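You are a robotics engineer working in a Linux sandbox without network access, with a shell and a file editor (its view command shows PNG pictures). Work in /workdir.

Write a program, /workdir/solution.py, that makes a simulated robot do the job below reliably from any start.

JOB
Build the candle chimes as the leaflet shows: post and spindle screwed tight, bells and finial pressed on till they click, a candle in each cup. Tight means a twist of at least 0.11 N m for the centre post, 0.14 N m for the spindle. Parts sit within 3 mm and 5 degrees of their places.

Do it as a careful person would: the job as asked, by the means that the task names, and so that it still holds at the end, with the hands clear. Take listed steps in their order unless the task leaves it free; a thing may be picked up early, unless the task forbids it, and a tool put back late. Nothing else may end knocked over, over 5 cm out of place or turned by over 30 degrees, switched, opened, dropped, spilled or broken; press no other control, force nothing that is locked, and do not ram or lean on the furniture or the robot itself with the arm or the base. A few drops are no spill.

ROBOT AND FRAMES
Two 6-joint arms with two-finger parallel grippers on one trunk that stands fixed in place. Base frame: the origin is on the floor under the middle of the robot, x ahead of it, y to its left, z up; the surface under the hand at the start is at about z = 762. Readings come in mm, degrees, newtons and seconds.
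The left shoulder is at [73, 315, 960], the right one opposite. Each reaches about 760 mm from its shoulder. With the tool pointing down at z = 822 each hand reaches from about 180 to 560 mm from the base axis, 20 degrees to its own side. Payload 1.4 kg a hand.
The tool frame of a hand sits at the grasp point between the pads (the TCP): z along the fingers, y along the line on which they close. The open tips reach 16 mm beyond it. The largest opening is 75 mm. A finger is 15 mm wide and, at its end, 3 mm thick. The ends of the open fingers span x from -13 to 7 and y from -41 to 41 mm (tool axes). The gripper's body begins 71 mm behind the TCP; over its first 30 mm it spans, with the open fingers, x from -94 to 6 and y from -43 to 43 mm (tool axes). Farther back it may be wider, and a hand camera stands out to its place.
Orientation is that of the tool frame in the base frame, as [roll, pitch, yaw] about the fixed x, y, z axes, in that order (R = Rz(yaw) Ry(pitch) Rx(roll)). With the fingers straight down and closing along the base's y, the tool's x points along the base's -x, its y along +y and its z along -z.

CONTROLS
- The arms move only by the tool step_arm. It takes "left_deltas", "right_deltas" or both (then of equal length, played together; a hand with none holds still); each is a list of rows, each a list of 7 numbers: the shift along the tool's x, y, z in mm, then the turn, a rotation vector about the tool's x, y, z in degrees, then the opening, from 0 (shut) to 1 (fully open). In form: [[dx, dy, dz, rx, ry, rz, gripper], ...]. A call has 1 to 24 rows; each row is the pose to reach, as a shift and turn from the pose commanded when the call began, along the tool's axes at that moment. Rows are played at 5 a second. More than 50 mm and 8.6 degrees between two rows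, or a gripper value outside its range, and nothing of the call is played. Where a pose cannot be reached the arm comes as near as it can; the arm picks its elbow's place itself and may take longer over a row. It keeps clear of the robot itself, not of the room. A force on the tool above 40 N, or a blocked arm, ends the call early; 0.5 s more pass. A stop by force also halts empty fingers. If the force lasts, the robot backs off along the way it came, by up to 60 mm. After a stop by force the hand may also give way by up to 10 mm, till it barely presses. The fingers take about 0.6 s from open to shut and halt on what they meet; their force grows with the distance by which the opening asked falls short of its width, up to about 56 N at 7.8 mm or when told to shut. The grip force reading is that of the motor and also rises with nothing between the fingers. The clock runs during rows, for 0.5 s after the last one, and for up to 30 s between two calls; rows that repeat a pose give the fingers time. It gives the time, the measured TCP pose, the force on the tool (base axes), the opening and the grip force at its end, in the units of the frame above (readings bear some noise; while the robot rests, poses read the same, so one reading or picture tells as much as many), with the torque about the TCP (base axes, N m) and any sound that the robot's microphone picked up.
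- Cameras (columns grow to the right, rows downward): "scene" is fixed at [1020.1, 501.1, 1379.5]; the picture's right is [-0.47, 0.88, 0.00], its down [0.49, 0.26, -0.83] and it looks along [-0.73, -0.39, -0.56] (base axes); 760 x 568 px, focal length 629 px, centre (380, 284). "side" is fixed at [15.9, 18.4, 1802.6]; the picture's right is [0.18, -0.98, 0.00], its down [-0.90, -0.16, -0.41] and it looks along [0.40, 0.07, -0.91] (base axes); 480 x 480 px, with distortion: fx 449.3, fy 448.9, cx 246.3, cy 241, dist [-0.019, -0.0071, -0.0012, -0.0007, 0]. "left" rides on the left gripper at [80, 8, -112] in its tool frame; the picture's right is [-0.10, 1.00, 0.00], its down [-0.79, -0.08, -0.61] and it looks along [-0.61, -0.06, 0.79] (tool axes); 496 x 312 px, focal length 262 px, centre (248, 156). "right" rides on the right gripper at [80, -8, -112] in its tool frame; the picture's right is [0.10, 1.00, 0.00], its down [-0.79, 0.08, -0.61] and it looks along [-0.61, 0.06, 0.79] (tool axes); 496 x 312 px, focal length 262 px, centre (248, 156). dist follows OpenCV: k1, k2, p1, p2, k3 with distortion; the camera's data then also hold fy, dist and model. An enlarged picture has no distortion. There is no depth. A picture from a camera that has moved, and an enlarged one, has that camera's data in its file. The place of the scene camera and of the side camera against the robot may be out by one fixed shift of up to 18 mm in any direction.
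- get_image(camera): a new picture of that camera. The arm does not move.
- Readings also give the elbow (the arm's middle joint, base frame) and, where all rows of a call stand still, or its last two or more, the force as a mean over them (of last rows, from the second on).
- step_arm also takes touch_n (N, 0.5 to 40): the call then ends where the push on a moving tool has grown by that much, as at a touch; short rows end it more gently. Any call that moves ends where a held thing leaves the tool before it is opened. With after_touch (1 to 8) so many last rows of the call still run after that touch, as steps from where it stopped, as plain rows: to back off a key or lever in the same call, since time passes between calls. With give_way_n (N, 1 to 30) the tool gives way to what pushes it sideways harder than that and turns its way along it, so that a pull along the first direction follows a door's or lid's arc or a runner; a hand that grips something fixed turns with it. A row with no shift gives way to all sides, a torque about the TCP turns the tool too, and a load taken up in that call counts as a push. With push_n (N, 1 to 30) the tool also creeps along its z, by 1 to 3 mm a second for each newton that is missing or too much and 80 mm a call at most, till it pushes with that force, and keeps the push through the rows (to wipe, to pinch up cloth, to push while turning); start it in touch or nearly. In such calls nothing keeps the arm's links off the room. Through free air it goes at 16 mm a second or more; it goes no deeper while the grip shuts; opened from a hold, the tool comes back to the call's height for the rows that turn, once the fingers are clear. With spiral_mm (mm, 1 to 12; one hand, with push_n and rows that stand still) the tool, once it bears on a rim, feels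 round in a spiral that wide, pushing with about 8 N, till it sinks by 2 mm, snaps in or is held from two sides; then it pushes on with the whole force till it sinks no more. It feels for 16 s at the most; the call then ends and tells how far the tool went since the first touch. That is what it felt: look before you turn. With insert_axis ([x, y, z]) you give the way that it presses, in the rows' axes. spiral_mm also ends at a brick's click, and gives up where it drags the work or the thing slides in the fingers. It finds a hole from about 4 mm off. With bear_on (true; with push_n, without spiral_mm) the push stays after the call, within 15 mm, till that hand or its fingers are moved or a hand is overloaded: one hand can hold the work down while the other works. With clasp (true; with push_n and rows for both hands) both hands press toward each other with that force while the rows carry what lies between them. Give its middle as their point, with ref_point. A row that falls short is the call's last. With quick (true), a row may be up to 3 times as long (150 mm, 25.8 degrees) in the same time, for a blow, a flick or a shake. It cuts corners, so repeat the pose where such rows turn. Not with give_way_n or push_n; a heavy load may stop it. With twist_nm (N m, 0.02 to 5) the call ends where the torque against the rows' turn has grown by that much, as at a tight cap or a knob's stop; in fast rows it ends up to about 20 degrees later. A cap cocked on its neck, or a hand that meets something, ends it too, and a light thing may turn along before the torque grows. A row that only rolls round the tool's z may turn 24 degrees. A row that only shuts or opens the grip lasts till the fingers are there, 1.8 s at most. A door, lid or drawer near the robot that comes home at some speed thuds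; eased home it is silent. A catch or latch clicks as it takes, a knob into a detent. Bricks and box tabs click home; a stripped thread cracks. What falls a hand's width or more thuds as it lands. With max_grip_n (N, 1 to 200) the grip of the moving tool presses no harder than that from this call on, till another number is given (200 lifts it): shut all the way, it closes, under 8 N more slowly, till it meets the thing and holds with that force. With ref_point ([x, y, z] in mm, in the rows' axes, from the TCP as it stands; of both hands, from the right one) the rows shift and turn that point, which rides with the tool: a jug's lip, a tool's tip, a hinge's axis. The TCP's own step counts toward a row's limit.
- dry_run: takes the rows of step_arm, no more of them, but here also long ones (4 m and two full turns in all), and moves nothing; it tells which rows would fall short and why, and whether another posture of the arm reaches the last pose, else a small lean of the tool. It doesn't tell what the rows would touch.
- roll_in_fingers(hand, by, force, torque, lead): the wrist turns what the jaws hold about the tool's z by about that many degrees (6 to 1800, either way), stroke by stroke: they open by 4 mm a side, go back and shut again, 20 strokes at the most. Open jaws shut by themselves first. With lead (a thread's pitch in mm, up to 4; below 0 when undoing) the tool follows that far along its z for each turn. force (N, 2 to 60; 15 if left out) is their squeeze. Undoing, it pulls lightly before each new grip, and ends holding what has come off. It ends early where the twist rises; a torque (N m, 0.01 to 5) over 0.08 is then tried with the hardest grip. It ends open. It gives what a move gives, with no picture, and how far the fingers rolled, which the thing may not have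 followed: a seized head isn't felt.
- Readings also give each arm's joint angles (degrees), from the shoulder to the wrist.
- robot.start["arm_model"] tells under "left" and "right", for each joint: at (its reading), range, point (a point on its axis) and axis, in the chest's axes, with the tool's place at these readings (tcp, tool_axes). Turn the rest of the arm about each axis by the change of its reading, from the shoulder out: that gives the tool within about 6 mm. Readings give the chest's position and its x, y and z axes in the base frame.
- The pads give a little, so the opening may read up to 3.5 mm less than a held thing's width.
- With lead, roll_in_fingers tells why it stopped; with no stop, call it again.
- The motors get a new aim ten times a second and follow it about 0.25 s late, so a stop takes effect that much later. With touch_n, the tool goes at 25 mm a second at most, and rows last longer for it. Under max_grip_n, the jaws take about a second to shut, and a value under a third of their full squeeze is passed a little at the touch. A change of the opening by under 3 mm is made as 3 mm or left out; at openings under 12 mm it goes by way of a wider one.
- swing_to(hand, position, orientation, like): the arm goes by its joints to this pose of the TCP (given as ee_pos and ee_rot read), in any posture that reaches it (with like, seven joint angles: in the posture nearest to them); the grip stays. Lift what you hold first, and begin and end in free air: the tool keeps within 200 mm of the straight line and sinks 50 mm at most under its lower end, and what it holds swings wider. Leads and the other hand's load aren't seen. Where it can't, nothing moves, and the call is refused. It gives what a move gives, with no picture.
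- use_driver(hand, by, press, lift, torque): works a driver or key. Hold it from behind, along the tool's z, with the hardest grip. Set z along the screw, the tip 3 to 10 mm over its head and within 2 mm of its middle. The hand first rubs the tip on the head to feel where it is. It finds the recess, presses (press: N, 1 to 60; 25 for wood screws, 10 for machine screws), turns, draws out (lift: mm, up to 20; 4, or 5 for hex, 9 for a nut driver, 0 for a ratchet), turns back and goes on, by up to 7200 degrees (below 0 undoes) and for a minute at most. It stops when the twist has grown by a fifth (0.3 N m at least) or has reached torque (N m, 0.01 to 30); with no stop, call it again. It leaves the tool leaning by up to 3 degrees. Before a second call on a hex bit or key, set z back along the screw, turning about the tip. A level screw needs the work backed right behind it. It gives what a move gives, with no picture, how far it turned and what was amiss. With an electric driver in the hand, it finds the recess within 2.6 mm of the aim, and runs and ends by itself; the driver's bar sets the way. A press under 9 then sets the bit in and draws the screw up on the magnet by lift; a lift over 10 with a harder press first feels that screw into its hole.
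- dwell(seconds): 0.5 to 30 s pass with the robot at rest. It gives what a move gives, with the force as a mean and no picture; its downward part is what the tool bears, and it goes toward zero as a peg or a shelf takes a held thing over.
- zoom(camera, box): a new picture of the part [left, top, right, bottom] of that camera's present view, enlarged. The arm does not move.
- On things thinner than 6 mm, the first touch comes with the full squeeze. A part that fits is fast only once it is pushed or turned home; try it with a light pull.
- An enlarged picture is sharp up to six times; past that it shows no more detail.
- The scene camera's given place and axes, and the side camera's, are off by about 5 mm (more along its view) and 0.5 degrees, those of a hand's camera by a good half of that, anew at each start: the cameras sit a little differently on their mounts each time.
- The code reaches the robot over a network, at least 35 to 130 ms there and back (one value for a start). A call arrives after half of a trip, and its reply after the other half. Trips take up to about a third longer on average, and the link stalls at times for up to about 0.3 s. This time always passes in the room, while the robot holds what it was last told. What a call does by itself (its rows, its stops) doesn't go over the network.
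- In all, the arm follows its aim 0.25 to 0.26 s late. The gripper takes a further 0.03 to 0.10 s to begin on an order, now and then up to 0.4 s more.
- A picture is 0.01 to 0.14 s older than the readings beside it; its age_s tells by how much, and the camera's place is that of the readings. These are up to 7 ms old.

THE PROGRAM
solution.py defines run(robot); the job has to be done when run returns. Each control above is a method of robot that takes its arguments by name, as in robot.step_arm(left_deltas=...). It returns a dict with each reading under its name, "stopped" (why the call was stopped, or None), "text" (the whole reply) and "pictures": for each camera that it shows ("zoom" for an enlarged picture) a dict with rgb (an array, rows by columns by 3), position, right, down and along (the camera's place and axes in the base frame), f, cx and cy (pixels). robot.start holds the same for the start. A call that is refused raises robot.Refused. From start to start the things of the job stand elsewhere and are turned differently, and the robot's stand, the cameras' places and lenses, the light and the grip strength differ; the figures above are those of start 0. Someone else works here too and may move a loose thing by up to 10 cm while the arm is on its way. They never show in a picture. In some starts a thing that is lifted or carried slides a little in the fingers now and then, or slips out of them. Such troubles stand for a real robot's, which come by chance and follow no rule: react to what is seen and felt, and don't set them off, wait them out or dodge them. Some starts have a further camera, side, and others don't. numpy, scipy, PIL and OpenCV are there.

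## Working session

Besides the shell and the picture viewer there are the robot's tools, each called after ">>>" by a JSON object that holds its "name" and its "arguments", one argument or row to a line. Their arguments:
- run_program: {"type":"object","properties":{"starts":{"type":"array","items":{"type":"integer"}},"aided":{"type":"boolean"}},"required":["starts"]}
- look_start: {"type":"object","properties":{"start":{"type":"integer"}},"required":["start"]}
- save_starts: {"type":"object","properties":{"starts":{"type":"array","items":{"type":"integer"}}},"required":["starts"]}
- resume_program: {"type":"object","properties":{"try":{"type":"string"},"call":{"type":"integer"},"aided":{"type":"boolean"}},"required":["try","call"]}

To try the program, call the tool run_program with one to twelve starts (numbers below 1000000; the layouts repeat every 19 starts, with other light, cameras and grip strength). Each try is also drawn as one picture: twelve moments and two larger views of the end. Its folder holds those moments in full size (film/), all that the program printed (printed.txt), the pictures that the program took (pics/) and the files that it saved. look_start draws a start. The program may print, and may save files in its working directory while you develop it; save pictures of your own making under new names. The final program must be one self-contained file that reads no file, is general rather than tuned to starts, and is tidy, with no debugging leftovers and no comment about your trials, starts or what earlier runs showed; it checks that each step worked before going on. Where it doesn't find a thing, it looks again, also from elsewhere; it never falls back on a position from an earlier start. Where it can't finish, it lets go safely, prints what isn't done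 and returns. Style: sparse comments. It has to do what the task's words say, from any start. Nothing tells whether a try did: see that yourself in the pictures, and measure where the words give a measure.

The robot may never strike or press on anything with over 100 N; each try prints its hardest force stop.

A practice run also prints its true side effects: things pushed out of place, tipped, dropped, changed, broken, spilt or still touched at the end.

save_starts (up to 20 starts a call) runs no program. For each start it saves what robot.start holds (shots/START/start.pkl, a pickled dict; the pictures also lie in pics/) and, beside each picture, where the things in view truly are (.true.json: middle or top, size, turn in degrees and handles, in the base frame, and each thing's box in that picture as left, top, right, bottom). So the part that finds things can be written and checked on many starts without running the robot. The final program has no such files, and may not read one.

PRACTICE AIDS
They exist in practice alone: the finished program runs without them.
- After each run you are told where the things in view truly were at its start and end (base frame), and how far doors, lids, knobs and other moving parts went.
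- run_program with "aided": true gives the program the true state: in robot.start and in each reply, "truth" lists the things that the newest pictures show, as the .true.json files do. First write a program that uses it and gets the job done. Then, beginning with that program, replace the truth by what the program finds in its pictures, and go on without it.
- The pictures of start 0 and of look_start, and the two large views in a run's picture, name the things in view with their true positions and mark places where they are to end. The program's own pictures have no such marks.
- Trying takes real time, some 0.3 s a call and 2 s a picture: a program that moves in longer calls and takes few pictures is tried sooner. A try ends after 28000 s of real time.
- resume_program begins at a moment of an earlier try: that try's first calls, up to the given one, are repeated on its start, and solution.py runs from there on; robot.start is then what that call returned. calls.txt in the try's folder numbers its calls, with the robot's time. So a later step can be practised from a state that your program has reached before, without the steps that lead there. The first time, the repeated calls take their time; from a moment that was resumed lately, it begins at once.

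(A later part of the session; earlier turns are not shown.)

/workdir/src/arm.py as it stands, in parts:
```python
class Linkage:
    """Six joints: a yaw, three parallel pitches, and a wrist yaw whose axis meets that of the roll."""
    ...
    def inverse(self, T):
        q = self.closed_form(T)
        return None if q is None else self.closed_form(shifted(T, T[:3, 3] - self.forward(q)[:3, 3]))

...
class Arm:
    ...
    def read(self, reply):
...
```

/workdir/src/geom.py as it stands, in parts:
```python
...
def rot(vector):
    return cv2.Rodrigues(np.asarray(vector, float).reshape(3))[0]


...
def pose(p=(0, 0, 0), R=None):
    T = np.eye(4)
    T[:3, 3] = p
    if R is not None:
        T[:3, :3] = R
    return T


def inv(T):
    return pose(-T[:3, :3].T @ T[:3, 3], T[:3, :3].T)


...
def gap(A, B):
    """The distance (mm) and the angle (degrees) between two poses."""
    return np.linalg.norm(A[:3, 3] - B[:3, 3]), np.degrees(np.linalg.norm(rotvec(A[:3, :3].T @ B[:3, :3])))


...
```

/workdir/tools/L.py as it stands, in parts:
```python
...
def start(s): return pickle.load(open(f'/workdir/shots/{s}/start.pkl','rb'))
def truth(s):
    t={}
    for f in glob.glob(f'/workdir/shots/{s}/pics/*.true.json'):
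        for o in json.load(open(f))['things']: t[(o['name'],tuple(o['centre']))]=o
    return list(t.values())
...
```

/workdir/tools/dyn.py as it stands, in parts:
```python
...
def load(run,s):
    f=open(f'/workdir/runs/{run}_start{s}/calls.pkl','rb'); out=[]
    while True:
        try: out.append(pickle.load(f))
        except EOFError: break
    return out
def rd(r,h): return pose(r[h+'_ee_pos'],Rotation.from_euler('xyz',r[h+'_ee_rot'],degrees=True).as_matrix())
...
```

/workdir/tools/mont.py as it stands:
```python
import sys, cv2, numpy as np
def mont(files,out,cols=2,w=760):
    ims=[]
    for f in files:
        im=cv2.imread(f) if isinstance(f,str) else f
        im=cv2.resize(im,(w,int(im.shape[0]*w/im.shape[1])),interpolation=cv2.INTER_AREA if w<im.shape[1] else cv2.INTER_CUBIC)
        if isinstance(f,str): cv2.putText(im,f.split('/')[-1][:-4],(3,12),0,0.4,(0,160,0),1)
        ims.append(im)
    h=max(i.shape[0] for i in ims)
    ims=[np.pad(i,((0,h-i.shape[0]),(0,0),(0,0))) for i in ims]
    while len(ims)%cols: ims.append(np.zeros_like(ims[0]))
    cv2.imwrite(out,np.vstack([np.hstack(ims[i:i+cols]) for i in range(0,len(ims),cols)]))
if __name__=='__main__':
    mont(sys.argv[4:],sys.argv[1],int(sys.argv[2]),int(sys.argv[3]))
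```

```bash
cd /workdir && for s in 7 12 16; do echo ==== $s; grep -E -A1 "CHOSEN|= eff|heard|blocked|out of reach|DONE|sunk|Trace|Trouble" runs/013_start$s/log.txt | grep -v "^--" | cut -c1-200 | grep -v "^{" | awk 'NR<70'; done
```

```text
==== 7
CHOSEN bell left pitch 45 [  0.1  20.5 139.4 -25.2  81.5 -10.8] [41.1 57.8 67.1  8.8 84.7 -7.3] 
  #18 t32 L1 0.0mm 0.0d g38 > 305.0 -64.8 927.8 F-1,1,0 M-0.01 op37.9 sq0   
sunk off [ 2.  -1.8 -0.4] tilt 0.6 sd [0.2 0.2 0.3] 
    TRUE arm 545,-57,775 y-109 t0 f762; bell 526,-112,785 y12 t0 f770; bell 387,134,777 y99 t0 f762; 
= eff [ 2.9 -2.1 -3.7  0.6  0.7 -0.1] e [-0.   1.8  0.8  3.5  0.3 -0.1] 
    TRUE bell 527,-112,785 y12 t0 f770; bell 387,134,777 y99 t0 f762; 
= eff [ 8.  -6.5 -7.4  1.7  2.  -0.2] e [0.  3.6 1.4 7.  0.7 0.1] 
    TRUE bell 526,-112,785 y12 t0 f770; bell 387,134,777 y99 t0 f762; 
= eff [  2.5  -1.6 -11.6   0.4   0.6  -0.1] e [-0.1  5.1  2.9  9.5  0.9 -0. ] 
    TRUE bell 526,-112,785 y12 t0 f770; bell 387,134,777 y99 t0 f762; 
  #54 t68 L5 37.8mm 6.2d g0 > 526.9 -113.0 806.3 F1,-0,-1 M-0.01 op12.6 sq55 row 5 (left): the arm was blocked; the commanded pose is now the measu  
= eff [-0.  0. -0.  0.  0.  0.] e [0. 0. 0. 0. 0. 0.] 
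    TRUE bell 531,-116,789 y12 t2 f773; bell 387,134,777 y99 t0 f762; 
  #56 t70 L5 98.4mm 15.8d g0 > 526.9 -113.1 807.3 F0,0,-1 M0.00 op12.6 sq55 row 5 (left): the arm was blocked; the commanded pose is now the measu  
  #57 t72 L5 51.4mm 8.4d g0 > 519.7 -107.6 800.2 F2,-2,5 M0.00 op12.6 sq55   
DONE off [-1.7  0.5  1.3] tilt 0.8 sd [0.2 0.3 0.4] 
    TRUE arm 544,-57,775 y-111 t0 f762; bell 523,-111,785 y12 t0 f770; bell 387,134,777 y99 t0 f762; 
CHOSEN finial left pitch 78 [-8.7 44.1 96.3 51.9 81.1 40. ] [ 53.2  71.8  52.2 -23.2  69.8  -4.6] 
  #63 t78 L1 0.0mm 0.0d g42 > 507.0 -94.3 824.7 F1,-1,-0 M-0.01 op41.6 sq0   
sunk off [0.1 0.  5.4] tilt 0.9 sd [0.2 0.4 0.2] 
    TRUE wheel 460,-306,807 y-136 t1 f761; finial 461,-307,868 y37 t0 f847; 
sunk off [-0.  -0.   5.4] tilt 1.0 sd [0.2 0.4 0.2] 
    TRUE wheel 460,-305,807 y-136 t1 f761; finial 460,-306,868 y37 t0 f847; 
sunk off [-0.2  0.1  5.4] tilt 0.8 sd [0.2 0.4 0.2] 
    TRUE wheel 459,-304,807 y-136 t1 f760; finial 459,-305,868 y37 t0 f847; 
sunk off [ 0.1 -0.2  5.4] tilt 1.2 sd [0.2 0.3 0.2] 
    TRUE wheel 458,-305,807 y-136 t2 f760; finial 459,-306,868 y38 t0 f847; 
sunk off [-0.3  0.2  5.3] tilt 0.9 sd [0.2 0.4 0.2] 
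    TRUE wheel 456,-302,807 y-136 t1 f761; finial 457,-303,868 y38 t0 f847; 
sunk off [0.1 0.  5.4] tilt 1.0 sd [0.2 0.4 0.2] 
    TRUE wheel 456,-302,807 y-135 t2 f760; finial 456,-303,868 y39 t0 f847; 
sunk off [0.5 0.3 5.4] tilt 1.1 sd [0.2 0.4 0.2] 
    TRUE wheel 456,-301,807 y-135 t1 f760; finial 456,-302,868 y40 t0 f847; 
sunk off [ 0.4 -0.   5.4] tilt 1.4 sd [0.2 0.4 0.2] 
    TRUE wheel 455,-301,807 y-135 t2 f759; finial 456,-302,868 y40 t0 f847; 
sunk off [-0.   0.1  5.5] tilt 0.7 sd [0.2 0.4 0.2] 
    TRUE wheel 449,-304,806 y-134 t1 f761; finial 449,-304,868 y42 t0 f847; 
Traceback (most recent call last):
  File "solution.py", line 1459, in run
    raise Trouble(f"the {part.name} would not go on")
devmod.Trouble: the finial would not go on
 
==== 12
CHOSEN bell right pitch 15 [ 61.6  61.2  53.1  49.1  88.7 -10.6] [ 23.2   6.  141.5  15.8  89.1  -8.9] 
  #18 t36 L17 541.0mm 28.8d g75 > 250.4 471.5 984.4 F1,2,0 M0.03 op75.1 sq0   
sunk off [-0.2  0.3  0.2] tilt 0.4 sd [0.6 0.6 0.8] 
    TRUE arm 295,-145,775 y-91 t0 f762; bell 294,-203,785 y-110 t1 f770; bell 558,181,777 y99 t0 f762; 
= eff [ 0.6 -0.4 -4.5  0.1  0.1  0. ] e [-0.1  0.7  0.6  0.4  0.1 -0.2] 
    TRUE bell 294,-203,785 y-110 t1 f770; bell 558,181,777 y99 t0 f762; 
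= eff [ 0.8 -0.3 -7.7  0.   0.2  0. ] e [-0.1  1.3  1.1  1.1 -0.1 -0.1] 
    TRUE bell 294,-203,785 y-110 t0 f770; bell 558,181,777 y99 t0 f762; 
= eff [ -0.4   0.3 -12.1  -0.1  -0.1  -0. ] e [ 0.1  2.   1.8  1.4 -0.1  0. ] 
    TRUE bell 294,-203,785 y-110 t1 f770; bell 558,181,777 y99 t0 f762; 
= eff [  0.7   0.7 -15.7  -0.2   0.2   0. ] e [ 0.1  2.7  2.2  2.   0.  -0. ] 
    TRUE bell 294,-203,785 y-110 t0 f770; bell 558,181,777 y99 t0 f762; 
  #56 t76 R5 9.8mm 1.7d g0 > 287.2 -205.1 802.1 F-1,1,17 M0.00 op12.7 sq54  {'heard': 'snap'} 
= eff [ -0.2  -0.5 -18.3   0.1   0.    0. ] e [-0.   3.   2.7  2.6 -0.2 -0.1] 
    TRUE bell 294,-203,784 y-110 t0 f769; bell 558,181,777 y99 t0 f762; 
= eff [  0.8  -0.4 -22.8   0.    0.3   0. ] e [-0.1  3.8  3.2  2.8 -0.1 -0. ] 
    TRUE bell 294,-203,784 y-110 t0 f769; bell 558,181,777 y99 t0 f762; 
= eff [  1.2   0.5 -25.6  -0.2   0.4  -0. ] e [ 0.   4.3  3.5  3.3 -0.1  0. ] 
    TRUE bell 294,-203,784 y-110 t0 f769; bell 558,181,777 y99 t0 f762; 
= eff [  1.5   0.7 -29.5  -0.3   0.5   0. ] e [ 0.   4.9  3.9  3.6 -0.  -0.1] 
    TRUE bell 294,-203,784 y-110 t0 f769; bell 558,181,777 y99 t0 f762; 
= eff [  2.    1.1 -33.6  -0.4   0.7  -0. ] e [0.1 5.6 4.4 4.  0.1 0.1] 
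    TRUE bell 294,-203,784 y-110 t0 f769; bell 558,181,777 y99 t0 f762; 
= eff [  1.1   0.2 -37.5  -0.2   0.4  -0. ] e [-0.   6.1  5.1  4.2  0.2  0. ] 
    TRUE bell 294,-203,784 y-110 t0 f769; bell 558,181,777 y99 t0 f762; 
DONE off [ 0.1 -0.1 -0.5] tilt 0.6 sd [0.8 0.7 1.3] 
    TRUE arm 295,-145,775 y-91 t0 f762; bell 294,-203,784 y-111 t0 f769; bell 558,181,777 y99 t0 f762; 
CHOSEN finial left pitch 68 [  6.   24.6 139.4  33.1 110.3 -41.9] [ 67.9  52.4  83.4 -26.   90.    1.5] 
  #74 t96 R13 307.9mm 70.1d g30 > 249.2 -470.3 984.4 F-3,2,-2 M0.05 op29.7 sq0   
sunk off [ 1.2 -0.1  0.2] tilt 0.6 sd [0.2 0.2 0.2] 
    TRUE wheel 319,-309,806 y-8 t0 f762; finial 319,-309,862 y107 t1 f841; 
= eff [-0.1 -0.1 -3.9 -0.  -0.   0. ] e [ 0.   1.8  1.2  4.7  0.2 -0.1] 
    TRUE finial 319,-309,862 y107 t1 f841; 
= eff [ 0.2  0.1 -7.5  0.1  0.  -0. ] e [-0.1  3.5  2.4  9.8  0.1 -0.2] 
    TRUE finial 319,-309,862 y107 t1 f841; 
  #112 t140 L5 51.5mm 8.2d g0 > 314.5 -307.8 861.4 F-0,-0,1 M0.01 op17.3 sq54 row 5 (left): the arm was blocked; the commanded pose is now the measu  
= eff [-0.  0. -0.  0.  0.  0.] e [0. 0. 0. 0. 0. 0.] 
    TRUE finial 320,-312,868 y106 t2 f847; 
  #117 t146 L3 0.0mm 0.0d g34 > 312.9 -302.9 852.9 F-0,0,0 M-0.01 op34.3 sq0  {'left hand out of reach, approached as far as the arm can': "row 1 (row 1: the arm can't take that pose from this posture
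  #118 t147 L5 0.0mm 0.0d g34 touch_=0.5 > 313.2 -302.6 852.2 F-0,0,0 M-0.03 op34.3 sq0 row 2 (left): the force on the tool changed by as much as was asked; t  
DONE off [ 0.8 -0.1  0. ] tilt 0.3 sd [0.2 0.3 0.2] 
    TRUE wheel 319,-309,806 y-8 t0 f762; finial 319,-309,862 y106 t0 f841; 
==== 16
CHOSEN bell left pitch 15 [ 23.5   0.8 149.9  13.1  90.3   9.6] [58.4 53.3 66.1 44.5 91.4 13.3] 
  #18 t34 L1 0.0mm 0.0d g38 > 386.2 -6.4 930.3 F4,-5,1 M-0.03 op38.0 sq0   
sunk off [ 0.6 -0.2  0.6] tilt 0.1 sd [0.2 0.2 0.3] 
    TRUE arm 302,-182,775 y71 t0 f762; bell 321,-128,785 y-70 t1 f770; bell 419,404,777 y-142 t0 f762; 
= eff [ 0.1 -0.2 -3.8  0.   0.  -0. ] e [ 0.   1.3  0.7  0.3 -0.  -0. ] 
    TRUE bell 321,-128,785 y-70 t1 f770; bell 419,404,777 y-142 t0 f762; 
= eff [-1.1  1.2 -7.8 -0.3 -0.3  0. ] e [0.1 2.6 1.5 0.7 0.2 0.1] 
    TRUE bell 321,-128,785 y-70 t1 f770; bell 419,404,777 y-142 t0 f762; 
= eff [  4.2  -6.2 -10.8   1.8   1.2  -0. ] e [-0.1  4.2  1.7  1.5  0.1 -0.1] 
    TRUE bell 321,-128,785 y-70 t1 f770; bell 419,404,777 y-142 t0 f762; 
  #52 t68 L5 17.9mm 2.4d g0 > 317.4 -122.2 800.4 F2,-3,14 M0.02 op12.5 sq53  {'heard': 'snap'} 
= eff [ -0.   -0.9 -15.2   0.3   0.    0. ] e [0.2 5.3 2.8 1.5 0.2 0.1] 
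    TRUE bell 321,-128,784 y-70 t0 f769; bell 419,404,777 y-142 t0 f762; 
= eff [ -5.4   9.2 -20.3  -2.6  -1.5   0. ] e [-0.   6.3  4.2  1.3  0.2 -0. ] 
    TRUE bell 321,-128,784 y-70 t0 f769; bell 419,404,777 y-142 t0 f762; 
= eff [ -6.1  10.  -24.3  -2.8  -1.7   0. ] e [0.1 7.6 4.9 1.2 0.3 0.1] 
    TRUE bell 321,-128,784 y-70 t0 f769; bell 419,404,777 y-142 t0 f762; 
= eff [  0.8  -1.3 -26.8   0.4   0.2   0. ] e [0.1 9.2 4.8 1.7 0.3 0.1] 
    TRUE bell 321,-128,784 y-70 t0 f769; bell 419,404,777 y-142 t0 f762; 
= eff [  3.3  -4.4 -29.1   1.4   1.    0. ] e [-0.1 10.3  5.1  2.4  0.4  0. ] 
    TRUE bell 321,-128,784 y-70 t0 f769; bell 419,404,777 y-142 t0 f762; 
  #62 t77 L5 18.7mm 2.1d g0 > 317.7 -124.1 802.5 F-1,1,-0 M0.02 op12.5 sq54 row 3 (left): the arm was blocked; the commanded pose is now the measu  
= eff [-0.  0. -0.  0.  0.  0.] e [0. 0. 0. 0. 0. 0.] 
    TRUE bell 321,-128,784 y-70 t0 f769; bell 419,404,777 y-142 t0 f762; 
DONE off [ 1.2 -0.6 -1.1] tilt 0.3 sd [0.3 0.3 0.4] 
    TRUE arm 302,-183,775 y71 t0 f762; bell 321,-128,784 y-70 t0 f769; bell 419,404,777 y-142 t0 f762; 
CHOSEN finial left pitch 78 [ 20.2  61.1  62.2  66.9 101.  -42.2] [ 51.6  58.9  81.1 -39.7  78.    2.5] 
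  #71 t87 L1 0.0mm 0.0d g42 > 312.9 -117.8 826.4 F1,1,0 M-0.02 op42.6 sq0   
sunk off [1.3 0.5 0.4] tilt 0.7 sd [0.2 0.2 0.2] 
    TRUE wheel 463,-256,806 y178 t0 f762; finial 463,-256,862 y122 t1 f841; 
= eff [ 1.9 -2.2 -3.   0.5  0.4 -0.1] e [-0.   1.6  0.9  6.1  0.1  0.3] 
    TRUE finial 463,-256,862 y122 t2 f841; 
  #110 t131 L5 56.1mm 8.4d g0 > 459.2 -252.7 856.9 F0,-0,-1 M0.02 op17.1 sq54 row 5 (left): the arm was blocked; the commanded pose is now the measu  
= eff [-0.  0. -0. -0.  0.  0.] e [0. 0. 0. 0. 0. 0.] 
    TRUE finial 464,-257,868 y122 t3 f847; 
DONE off [-0.4  0.1 -0.1] tilt 0.2 sd [0.5 1.  0.4] 
    TRUE wheel 465,-259,806 y178 t0 f762; finial 465,-259,862 y122 t0 f841; 
```

```bash
cd /workdir && cat tools/dyn.py tools/L.py tools/fake.py; python3 - <<'P'
import pickle
f=open('runs/013_start4/calls.pkl','rb')
while True:
    try: n,name,a,r=pickle.load(f)
    except EOFError: break
    if n in(51,55,56,103): print(n,r['text'][:900],'\n',r['stopped'],[k for k in r],'\n')
P
grep "^{" runs/013_start4/log.txt | cut -c1-700
```

```text
exec(open('/workdir/tools/L.py').read())
def load(run,s):
    f=open(f'/workdir/runs/{run}_start{s}/calls.pkl','rb'); out=[]
    while True:
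        try: out.append(pickle.load(f))
        except EOFError: break
    return out
def rd(r,h): return pose(r[h+'_ee_pos'],Rotation.from_euler('xyz',r[h+'_ee_rot'],degrees=True).as_matrix())
def series(run,s,h):
    st=start(s%19) if s<19 else None; L=Linkage(st['arm_model'][h]); mount=pose(L.origin+st['chest position'])
    C=rd(st,h); out=[]
    for n,name,a,r in load(run,s):
        if h+'_deltas' not in a: continue
        row=np.array(a[h+'_deltas'][-1]); C=C@pose(row[:3],rot(np.radians(row[3:6])))
        T=rd(r,h)
        if r['stopped']: C=T
        q=L.inverse(inv(mount)@T); qc=L.inverse(inv(mount)@C)
        if q is None or qc is None: continue
        Fs=[mount@F for F in L.frames(q)]; ax=np.array([F[:3,:3]@x for F,x in zip(Fs,L.axes)]); pt=np.array([apply(F,p) for F,p in zip(Fs,L.points)])
        J=np.vstack([np.cross(ax,T[:3,3]-pt).T/1000,ax.T]); W=np.r_[r[h+'_contact_force'],r[h+'_wrist_torque']]
        out.append((n,q,qc,J.T@W,W,bool(r['stopped']),len(a[h+'_deltas'])))
    return out
if __name__=='__main__':
    ims=[]
    for s,h in((7,'left'),(12,'left'),(12,'right'),(4,'left'),(14,'left')):
        o=series('011',s,h); q=np.array([x[1] for x in o]); e=np.degrees(np.array([x[2] for x in o])-q); tau=np.array([x[3] for x in o])
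        print(s,h,len(o)); row=[]
        for i in range(6):
            A=np.c_[e[:,i],np.ones(len(e))]; c=np.linalg.lstsq(A,tau[:,i],rcond=None)[0]
            print('   j%d K %.1f Nm/rad  e0 %.2f  res %.3f  e range %.2f %.2f'%(i,-c[0]*57.3,-c[1]/c[0],np.std(A@c-tau[:,i]),e[:,i].min(),e[:,i].max()))
            im=np.full((200,250,3),255,np.uint8); mv=np.degrees(np.diff(q[:,i],prepend=q[0,i]))
            cv2.line(im,(125,0),(125,200),(200,200,200)); cv2.line(im,(0,100),(250,100),(200,200,200))
            for a,b,m in zip(e[:,i],tau[:,i],mv): cv2.circle(im,(int(125+a*50),int(100+b*(40 if i<3 else 200))),2,(0,0,255) if m>.15 else (255,0,0) if m<-.15 else (0,160,0),-1)
            row.append(im)
        ims.append(np.hstack(row))
    cv2.imwrite('/tmp/m.png',np.vstack(ims))
import pickle, json, sys, glob, os, time
ORDER=open('/workdir/order.txt').read().split()
for f in ORDER:
    if os.path.exists(f'/workdir/src/{f}.py'): exec(compile(open(f'/workdir/src/{f}.py').read(),f'/workdir/src/{f}.py','exec'))
np.set_printoptions(suppress=True,linewidth=200,precision=2)
sys.path.insert(0,'/workdir/tools')
from mont import mont
def start(s): return pickle.load(open(f'/workdir/shots/{s}/start.pkl','rb'))
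def truth(s):
    t={}
    for f in glob.glob(f'/workdir/shots/{s}/pics/*.true.json'):
        for o in json.load(open(f))['things']: t[(o['name'],tuple(o['centre']))]=o
    return list(t.values())
def draw(view,traces,s=1):
    im=cv2.resize(view.rgb[...,::-1],None,fx=s,fy=s,interpolation=cv2.INTER_CUBIC).copy()
    for t in traces:
        if t is None or t.view is not view: continue
        uv=view.pixels(apply(t.body.world(),t.local))[0]; a=t.agreement() if hasattr(t,'found') else np.zeros(len(uv))
        for p,k,o in zip(uv,a,t.outer):
            c=((0,255,0) if o else (255,255,0)) if k>.4 else ((0,0,255) if o else (255,0,255))
            cv2.circle(im,tuple(np.round(((p+.5)*s-.5)*8).astype(int)),7,c,-1,cv2.LINE_AA,3)
    return im
# a kinematic stand-in, to catch errors in the code before a run
import sys, os, pickle, json, glob, time
import numpy as np
from scipy.spatial.transform import Rotation as Ro
s=int(sys.argv[1]); st=pickle.load(open(f'/workdir/shots/{s}/start.pkl','rb'))
st['truth']=[o for f in glob.glob(f'/workdir/shots/{s}/pics/*.true.json') for o in json.load(open(f))['things']]
class R:
    class Refused(Exception): pass
    start=st
    def __init__(s): s.r={k:v for k,v in st.items() if k not in('pictures','arm_model')}
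    def step_arm(s,**k):
        s.r=dict(s.r)
        for h in('left','right'):
            if h+'_deltas' in k:
                rows=np.array(k[h+'_deltas']); assert len(rows)<=24
                d=np.vstack([np.zeros(7),rows]); assert np.linalg.norm(np.diff(d[:,:3],axis=0),axis=1).max()<50
                q=Ro.from_rotvec(d[:,3:6],degrees=True); assert np.degrees((q[:-1].inv()*q[1:]).magnitude()).max()<8.6
                M=Ro.from_euler('xyz',s.r[h+'_ee_rot'],degrees=True)
                s.r[h+'_ee_pos']=list(np.array(s.r[h+'_ee_pos'])+M.apply(rows[-1,:3])); s.r[h+'_ee_rot']=list((M*q[-1]).as_euler('xyz',degrees=True)); s.r[h+'_opening']=max(15,75*rows[-1,6]); s.r['time_s']+=.5+.2*len(rows)
        return s.r
    def roll_in_fingers(s,**k): return s.r
    def dry_run(s,**k): return {"text":""}
    def dwell(s,**k): return s.r
    def get_image(s,camera): return {'pictures':{camera:dict(st['pictures'][camera],rgb=st['pictures'][camera]['rgb']*0)}}
    def zoom(s,camera,box): return {'pictures':{'zoom':dict(st['pictures'][camera],rgb=st['pictures'][camera]['rgb']*0)}}
os.makedirs('/tmp/fake',exist_ok=True); os.chdir('/tmp/fake')
g={'__name__':'solution'}; exec(compile(open('/workdir/solution.py').read(),'/workdir/solution.py','exec'),g)
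t=time.time(); g['run'](R()); print('cpu',time.time()-t)
51 time_s: 67.8
left_ee_pos: [216.5, -143.1, 802.6]
left_ee_rot: [-178.8, 14.3, 105.9]
left_contact_force: [-0.2, 1.3, 14.8]
left_wrist_torque: [-0.09, -0.07, 0.03]
left_opening: 12.8
left_gripper_force: 41.4
left_joint angles: [70.1, 48.4, 0.0, 76.1, 41.3, 87.9, -3.8]
left_elbow: [134.2, 96.0, 1134.7]
right_ee_pos: [253.7, -468.8, 984.5]
right_ee_rot: [178.6, 11.0, 136.6]
right_contact_force: [0.2, -0.4, -0.5]
right_wrist_torque: [0.02, 0.02, -0.02]
right_opening: 75.1
right_gripper_force: 0.0
right_joint angles: [-42.0, -3.9, 0.0, 106.5, 66.4, 88.8, 1.3]
right_elbow: [61.1, -301.0, 1223.1]
left joints allow a turn about the tool's z of: [10.0, 0.0]
chest position: [-0.2, 0.1, 959.9]
chest axes: [[1.0, 0.0, 0.0001], [0.0, 1.0, -0.0001], [-0.0001, 0.0001, 1.0]]
heard: snap 
 None ['stopped', 'text', 'time_s', 'left_ee_pos', 'left_ee_rot', 'left_contact_force', 'left_wrist_torque', 'left_opening', 'left_gripper_force', 'left_joint angles', 'left_elbow', 'right_ee_pos', 'right_ee_rot', 'right_contact_force', 'right_wrist_torque', 'right_opening', 'right_gripper_force', 'right_joint angles', 'right_elbow', "left joints allow a turn about the tool's z of", 'chest position', 'chest axes', 'heard'] 

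55 time_s: 70.7
left_ee_pos: [216.4, -142.7, 801.6]
left_ee_rot: [-178.8, 14.2, 105.9]
left_contact_force: [0.4, 0.9, 20.0]
left_wrist_torque: [-0.09, -0.05, -0.02]
left_opening: 12.8
left_gripper_force: 41.7
left_joint angles: [70.1, 48.5, 0.0, 76.1, 41.3, 87.9, -3.8]
left_elbow: [134.0, 94.8, 1135.0]
left hand out of reach, approached as far as the arm can: row 2 (row 2: the arm would meet the robot's body; short by 5.0 mm and 1.0 degrees)
right_ee_pos: [253.7, -468.8, 984.5]
right_ee_rot: [178.6, 11.0, 136.6]
right_contact_force: [0.6, -0.2, 0.2]
right_wrist_torque: [0.02, -0.02, 0.02]
right_opening: 75.1
right_gripper_force: 0.0
right_joint angles: [-42.0, -3.9, 0.0, 106.5, 66.4, 88.8, 1.3]
right_elbow: [61.1, -301.0, 1223.1]
left joints allow a turn about the tool's z of: [0.0, 0.0]
chest position: [-0.2, 0.1, 959.9]
chest axes: [[1.0, 0.0, 0.0001], [0.0, 1.0, -0.0001], [-0.0001, 0.000 
 None ['stopped', 'text', 'time_s', 'left_ee_pos', 'left_ee_rot', 'left_contact_force', 'left_wrist_torque', 'left_opening', 'left_gripper_force', 'left_joint angles', 'left_elbow', 'left hand out of reach, approached as far as the arm can', 'right_ee_pos', 'right_ee_rot', 'right_contact_force', 'right_wrist_torque', 'right_opening', 'right_gripper_force', 'right_joint angles', 'right_elbow', "left joints allow a turn about the tool's z of", 'chest position', 'chest axes'] 

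56 time_s: 71.7
left_ee_pos: [217.9, -147.0, 805.6]
left_ee_rot: [-178.9, 15.3, 106.0]
left_contact_force: [1.3, -1.1, -0.8]
left_wrist_torque: [-0.05, -0.02, 0.01]
left_opening: 12.8
left_gripper_force: 41.6
left_joint angles: [70.2, 48.2, 0.0, 75.8, 40.9, 87.9, -3.7]
left_elbow: [134.1, 96.2, 1136.1]
right_ee_pos: [253.9, -468.6, 984.5]
right_ee_rot: [178.6, 11.0, 136.7]
right_contact_force: [-0.4, -0.8, -1.0]
right_wrist_torque: [0.0, -0.03, -0.02]
right_opening: 75.1
right_gripper_force: 0.1
right_joint angles: [-42.0, -3.9, 0.0, 106.5, 66.4, 88.8, 1.3]
right_elbow: [61.1, -301.0, 1223.1]
left joints allow a turn about the tool's z of: [30.0, -120.0]
chest position: [-0.1, 0.0, 959.9]
chest axes: [[1.0, 0.0, 0.0], [0.0, 1.0, 0.0], [0.0, 0.0, 1.0]]
stopped in row 2 (left hand): the force on the tool changed by as much as was asked; the commanded pose now lies on the row's line, as far al 
 stopped in row 2 (left hand): the force on the tool changed by as much as was asked; the commanded pose now lies on the row's line, as far along as the tool got ['stopped', 'text', 'time_s', 'left_ee_pos', 'left_ee_rot', 'left_contact_force', 'left_wrist_torque', 'left_opening', 'left_gripper_force', 'left_joint angles', 'left_elbow', 'right_ee_pos', 'right_ee_rot', 'right_contact_force', 'right_wrist_torque', 'right_opening', 'right_gripper_force', 'right_joint angles', 'right_elbow', "left joints allow a turn about the tool's z of", 'chest position', 'chest axes', 'stopped in row 2 (left hand)'] 

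103 time_s: 126.5
left_ee_pos: [274.4, -307.5, 865.4]
left_ee_rot: [-179.2, 70.3, 113.4]
left_contact_force: [1.0, -0.5, 0.0]
left_wrist_torque: [-0.05, -0.02, 0.03]
left_opening: 17.7
left_gripper_force: 47.0
left_joint angles: [71.4, 50.4, 0.0, 87.2, -27.9, 93.7, 1.6]
left_elbow: [131.1, 87.9, 1127.8]
right_ee_pos: [254.0, -468.5, 984.5]
right_ee_rot: [178.6, 11.0, 136.7]
right_contact_force: [0.3, 0.6, -0.6]
right_wrist_torque: [-0.01, 0.02, 0.0]
right_opening: 75.1
right_gripper_force: 0.0
right_joint angles: [-41.9, -3.9, 0.0, 106.5, 66.4, 88.8, 1.3]
right_elbow: [61.1, -301.0, 1223.1]
left joints allow a turn about the tool's z of: [70.0, -30.0]
chest position: [-0.1, 0.0, 959.9]
chest axes: [[1.0, 0.0, 0.0], [0.0, 1.0, 0.0], [0.0, 0.0, 1.0]]
stops so far: 1
stopped in row 5 (left hand): the arm was blocked; the commanded pose is now the measured one 
 stopped in row 5 (left hand): the arm was blocked; the commanded pose is now the measured one ['stopped', 'text', 'time_s', 'left_ee_pos', 'left_ee_rot', 'left_contact_force', 'left_wrist_torque', 'left_opening', 'left_gripper_force', 'left_joint angles', 'left_elbow', 'right_ee_pos', 'right_ee_rot', 'right_contact_force', 'right_wrist_torque', 'right_opening', 'right_gripper_force', 'right_joint angles', 'right_elbow', "left joints allow a turn about the tool's z of", 'chest position', 'chest axes', 'stops so far', 'stopped in row 5 (left hand)'] 

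{'stopped': None, 'text': 'left hand would fall short: row 2 (row 2: joint 2 at its end (1 is at the shoulder); short by 27.0 mm and 0.0 degrees; no clear posture reaches the last pose from here)', 'left hand would fall short': 'row 2 (row 2: joint 2 at its end (1 is at the shoulder); short by 27.0 mm and 0.0 degrees; no clear posture reaches the last pose from here)', 'truth': [{'name': 'chime base', 'centre': [303.0, 36.0, 779.0], 'size': [156.0, 156.0, 34.0], 'yaw': -99.0, 'tilt': 0, 'foot_top_z': [762.0, 796.0]}, {'name': 'chime candle', 'centre': [453.0, 273.0, 818.0], 'size': [13.0, 13.0, 100.0], 'yaw': -90.0, 'tilt': 0, 'foot_top_z': [768.0, 868.0]}, {'name': 'chime candle', 'centre':
{'stopped': None, 'text': 'every row is in reach', 'every row is in reach': '', 'truth': [{'name': 'chime base', 'centre': [303.0, 36.0, 779.0], 'size': [156.0, 156.0, 34.0], 'yaw': -99.0, 'tilt': 0, 'foot_top_z': [762.0, 796.0]}, {'name': 'chime candle', 'centre': [453.0, 273.0, 818.0], 'size': [13.0, 13.0, 100.0], 'yaw': -90.0, 'tilt': 0, 'foot_top_z': [768.0, 868.0]}, {'name': 'chime candle', 'centre': [453.0, 228.0, 818.0], 'size': [13.0, 13.0, 100.0], 'yaw': -90.0, 'tilt': 0, 'foot_top_z': [768.0, 868.0]}, {'name': 'chime candle', 'centre': [453.0, 183.0, 818.0], 'size': [13.0, 13.0, 100.0], 'yaw': -90.0, 'tilt': 0, 'foot_top_z': [768.0, 868.0]}, {'name': 'chime candle', 'centre': [453.
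```

```bash
cd /workdir && python3 - <<'P'
import pickle,glob,re,collections
c=collections.Counter(); ex={}
for p in glob.glob('runs/*/calls.pkl'):
    f=open(p,'rb')
    while True:
        try: n,name,a,r=pickle.load(f)
        except Exception: break
        if r.get('stopped'):
            k=(re.sub(r'[\d.]+','N',r['stopped']).replace('left','H').replace('right','H'),tuple(sorted(x for x in a if 'deltas' not in x))); c[k]+=1; ex[k]=(p,n)
        if 'heard' in r: c[r['heard']]+=1
for k,v in c.items(): print(v,k,ex.get(k))
P
grep -h -o "stopped in.*" runs/0*/calls.txt 2>/dev/null | sed 's/[0-9.]\+/N/g' | sort | uniq -c | head; head -5 runs/013_start4/calls.txt | cut -c1-300
cat > /tmp/t3.py <<'P'
import sys; sys.path.insert(0,'/workdir/tools')
exec(open('/workdir/tools/dyn.py').read().split("if __name__")[0])
for s,h,ns in((4,'left',(101,103)),(7,'left',(50,52,54,56,57)),(12,'left',(108,110,112)),(16,'left',(58,60,62,108,110))):
    st=start(s); L=Linkage(st['arm_model'][h]); mount=pose(L.origin+st['chest position']); C=rd(st,h); prev=None
    for n,name,a,r in load('013',s):
        if h+'_deltas' not in a: continue
        row=np.array(a[h+'_deltas'][-1]); C=C@pose(row[:3],rot(np.radians(row[3:6]))); T=rd(r,h)
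        if n in ns:
            ref=prev if r['stopped'] else T
            print(s,n,bool(r['stopped']),np.array(gap(C,ref)),np.degrees(L.inverse(inv(mount)@C)-L.inverse(inv(mount)@ref)),(r['stopped'] or '')[:20],r['time_s'])
        if r['stopped']: C=T
        prev=T
P
python3 /tmp/t3.py
```

```text
3 snap None
6 ('stopped in row N (H hand): the arm was blocked; the commanded pose is now the measured one', ()) ('runs/013_start7/calls.pkl', 56)
8 ("stopped in row N (H hand): the force on the tool changed by as much as was asked; the commanded pose now lies on the row's line, as far along as the tool got", ('touch_n',)) ('runs/013_start4/calls.pkl', 59)
1 3.1 s zoom
2 3.4 s zoom
3 6.4 s step_arm
4 6.4 s zoom
5 9.8 s step_arm
4 101 False [48.43  7.66] [-0.03  1.74  1.23  4.69 -0.2  -0.05]  124.3
4 103 True [98.53 15.79] [ 0.03  3.58  2.43  9.78 -0.34 -0.02] stopped in row 5 (le 126.5
7 50 False [75.05 12.05] [0.04 3.62 1.41 7.   0.72 0.05]  64.4
7 52 False [110.64  17.53] [-0.05  5.1   2.93  9.49  0.94 -0.03]  66.0
7 54 True [148.06  23.75] [ 0.07  6.89  3.99 12.84  1.23 -0.03] stopped in row 5 (le 68.1
7 56 True [98.42 15.77] [0.02 4.26 2.49 9.01 0.64 0.  ] stopped in row 5 (le 70.2
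7 57 False [40.45  5.77] [-0.06  2.15  1.03  2.53  0.44  0.24]  71.8
12 108 False [49.52  7.71] [ 0.03  1.8   1.18  4.73  0.17 -0.12]  136.1
12 110 False [99.15 15.73] [-0.06  3.53  2.36  9.83  0.13 -0.16]  137.8
12 112 True [150.17  23.93] [ 0.01  5.46  3.64 14.83  0.14 -0.08] stopped in row 5 (le 139.9
16 58 False [112.57  15.78] [0.06 9.23 4.83 1.72 0.31 0.09]  73.7
16 60 False [124.1   17.71] [-0.12 10.27  5.08  2.36  0.41  0.03]  75.4
16 62 True [142.76  19.83] [ 0.03 11.77  6.28  1.78  0.45  0.03] stopped in row 3 (le 76.7
16 108 False [51.29  8.63] [-0.02  1.63  0.87  6.07  0.12  0.28]  128.4
16 110 True [107.21  17.01] [ 0.04  3.72  2.37 10.9   0.17  0.12] stopped in row 5 (le 130.6
```

```bash
cd /workdir && cat > /tmp/t4.py <<'P'
exec(open('/workdir/tools/L.py').read())
names=collections.Counter()
for s in range(19):
    st=start(s); t=truth(s)
    other=[(o['name'],*map(int,o['centre'][:2])) for o in t if o['name'] not in('chime base','centre post','bell arm','vane wheel','spindle','flame finial','bell','chime candle','candle rack','leaflet')]
    print(s,list(st['pictures']),np.round(st['pictures']['scene']['position']),[o for o in other if abs(o[2])<600])
for n in('chime base','centre post','bell arm','vane wheel','spindle','flame finial','bell','chime candle','leaflet'):
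    p=np.array([o['centre'][:2] for s in range(19) for o in truth(s) if o['name']==n]); print(n,p.min(0),p.max(0))
ims=[cv2.resize(start(s)['pictures']['scene']['rgb'][...,::-1],(380,284),interpolation=cv2.INTER_AREA) for s in range(19)]+[np.zeros((284,380,3),np.uint8)]
cv2.imwrite('/tmp/m.png',np.vstack([np.hstack(ims[i:i+5]) for i in range(0,20,5)]))
P
python3 /tmp/t4.py
```

```text
0 ['scene', 'right', 'left', 'side'] [1020.  501. 1380.] []
1 ['scene', 'right', 'left', 'side'] [ 570.  567. 1670.] []
2 ['scene', 'right', 'left', 'side'] [ 842.  -85. 1632.] []
3 ['scene', 'right', 'left', 'side'] [ 981.  263. 1551.] []
4 ['scene', 'right', 'left', 'side'] [ 900.  574. 1402.] []
5 ['scene', 'right', 'left', 'side'] [ 568.  607. 1644.] [('travel candle', 70, -570), ('votive box', -35, -570)]
6 ['scene', 'right', 'left', 'side'] [ -61.  991. 1588.] []
7 ['scene', 'right', 'left', 'side'] [ 755.  413. 1677.] []
8 ['scene', 'right', 'left', 'side'] [ 986.  504. 1368.] []
9 ['scene', 'right', 'left', 'side'] [  35.  432. 1670.] [('votive box', -35, -570)]
10 ['scene', 'right', 'left', 'side'] [ 822. -510. 1452.] []
11 ['scene', 'right', 'left', 'side'] [ 933.   18. 1536.] []
12 ['scene', 'right', 'left', 'side'] [-368. -800. 1535.] []
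13 ['scene', 'right', 'left', 'side'] [ 389.  626. 1665.] []
14 ['scene', 'right', 'left', 'side'] [ -48. -533. 1952.] []
15 ['scene', 'right', 'left', 'side'] [1024.  354. 1427.] []
16 ['scene', 'right', 'left', 'side'] [ 947.  181. 1584.] []
17 ['scene', 'right', 'left', 'side'] [-118. -317. 1602.] []
18 ['scene', 'right', 'left', 'side'] [1240.  503. 1638.] []
chime base [303. -45.] [499. 102.]
centre post [ 269. -190.] [558. -45.]
bell arm [ 198. -298.] [546. -20.]
vane wheel [ 273. -345.] [ 480. -157.]
spindle [ 176. -301.] [567. 198.]
flame finial [226. 122.] [595. 495.]
bell [212.  64.] [599. 501.]
chime candle [291. 137.] [633. 436.]
leaflet [ 585. -168.] [730. 115.]
```

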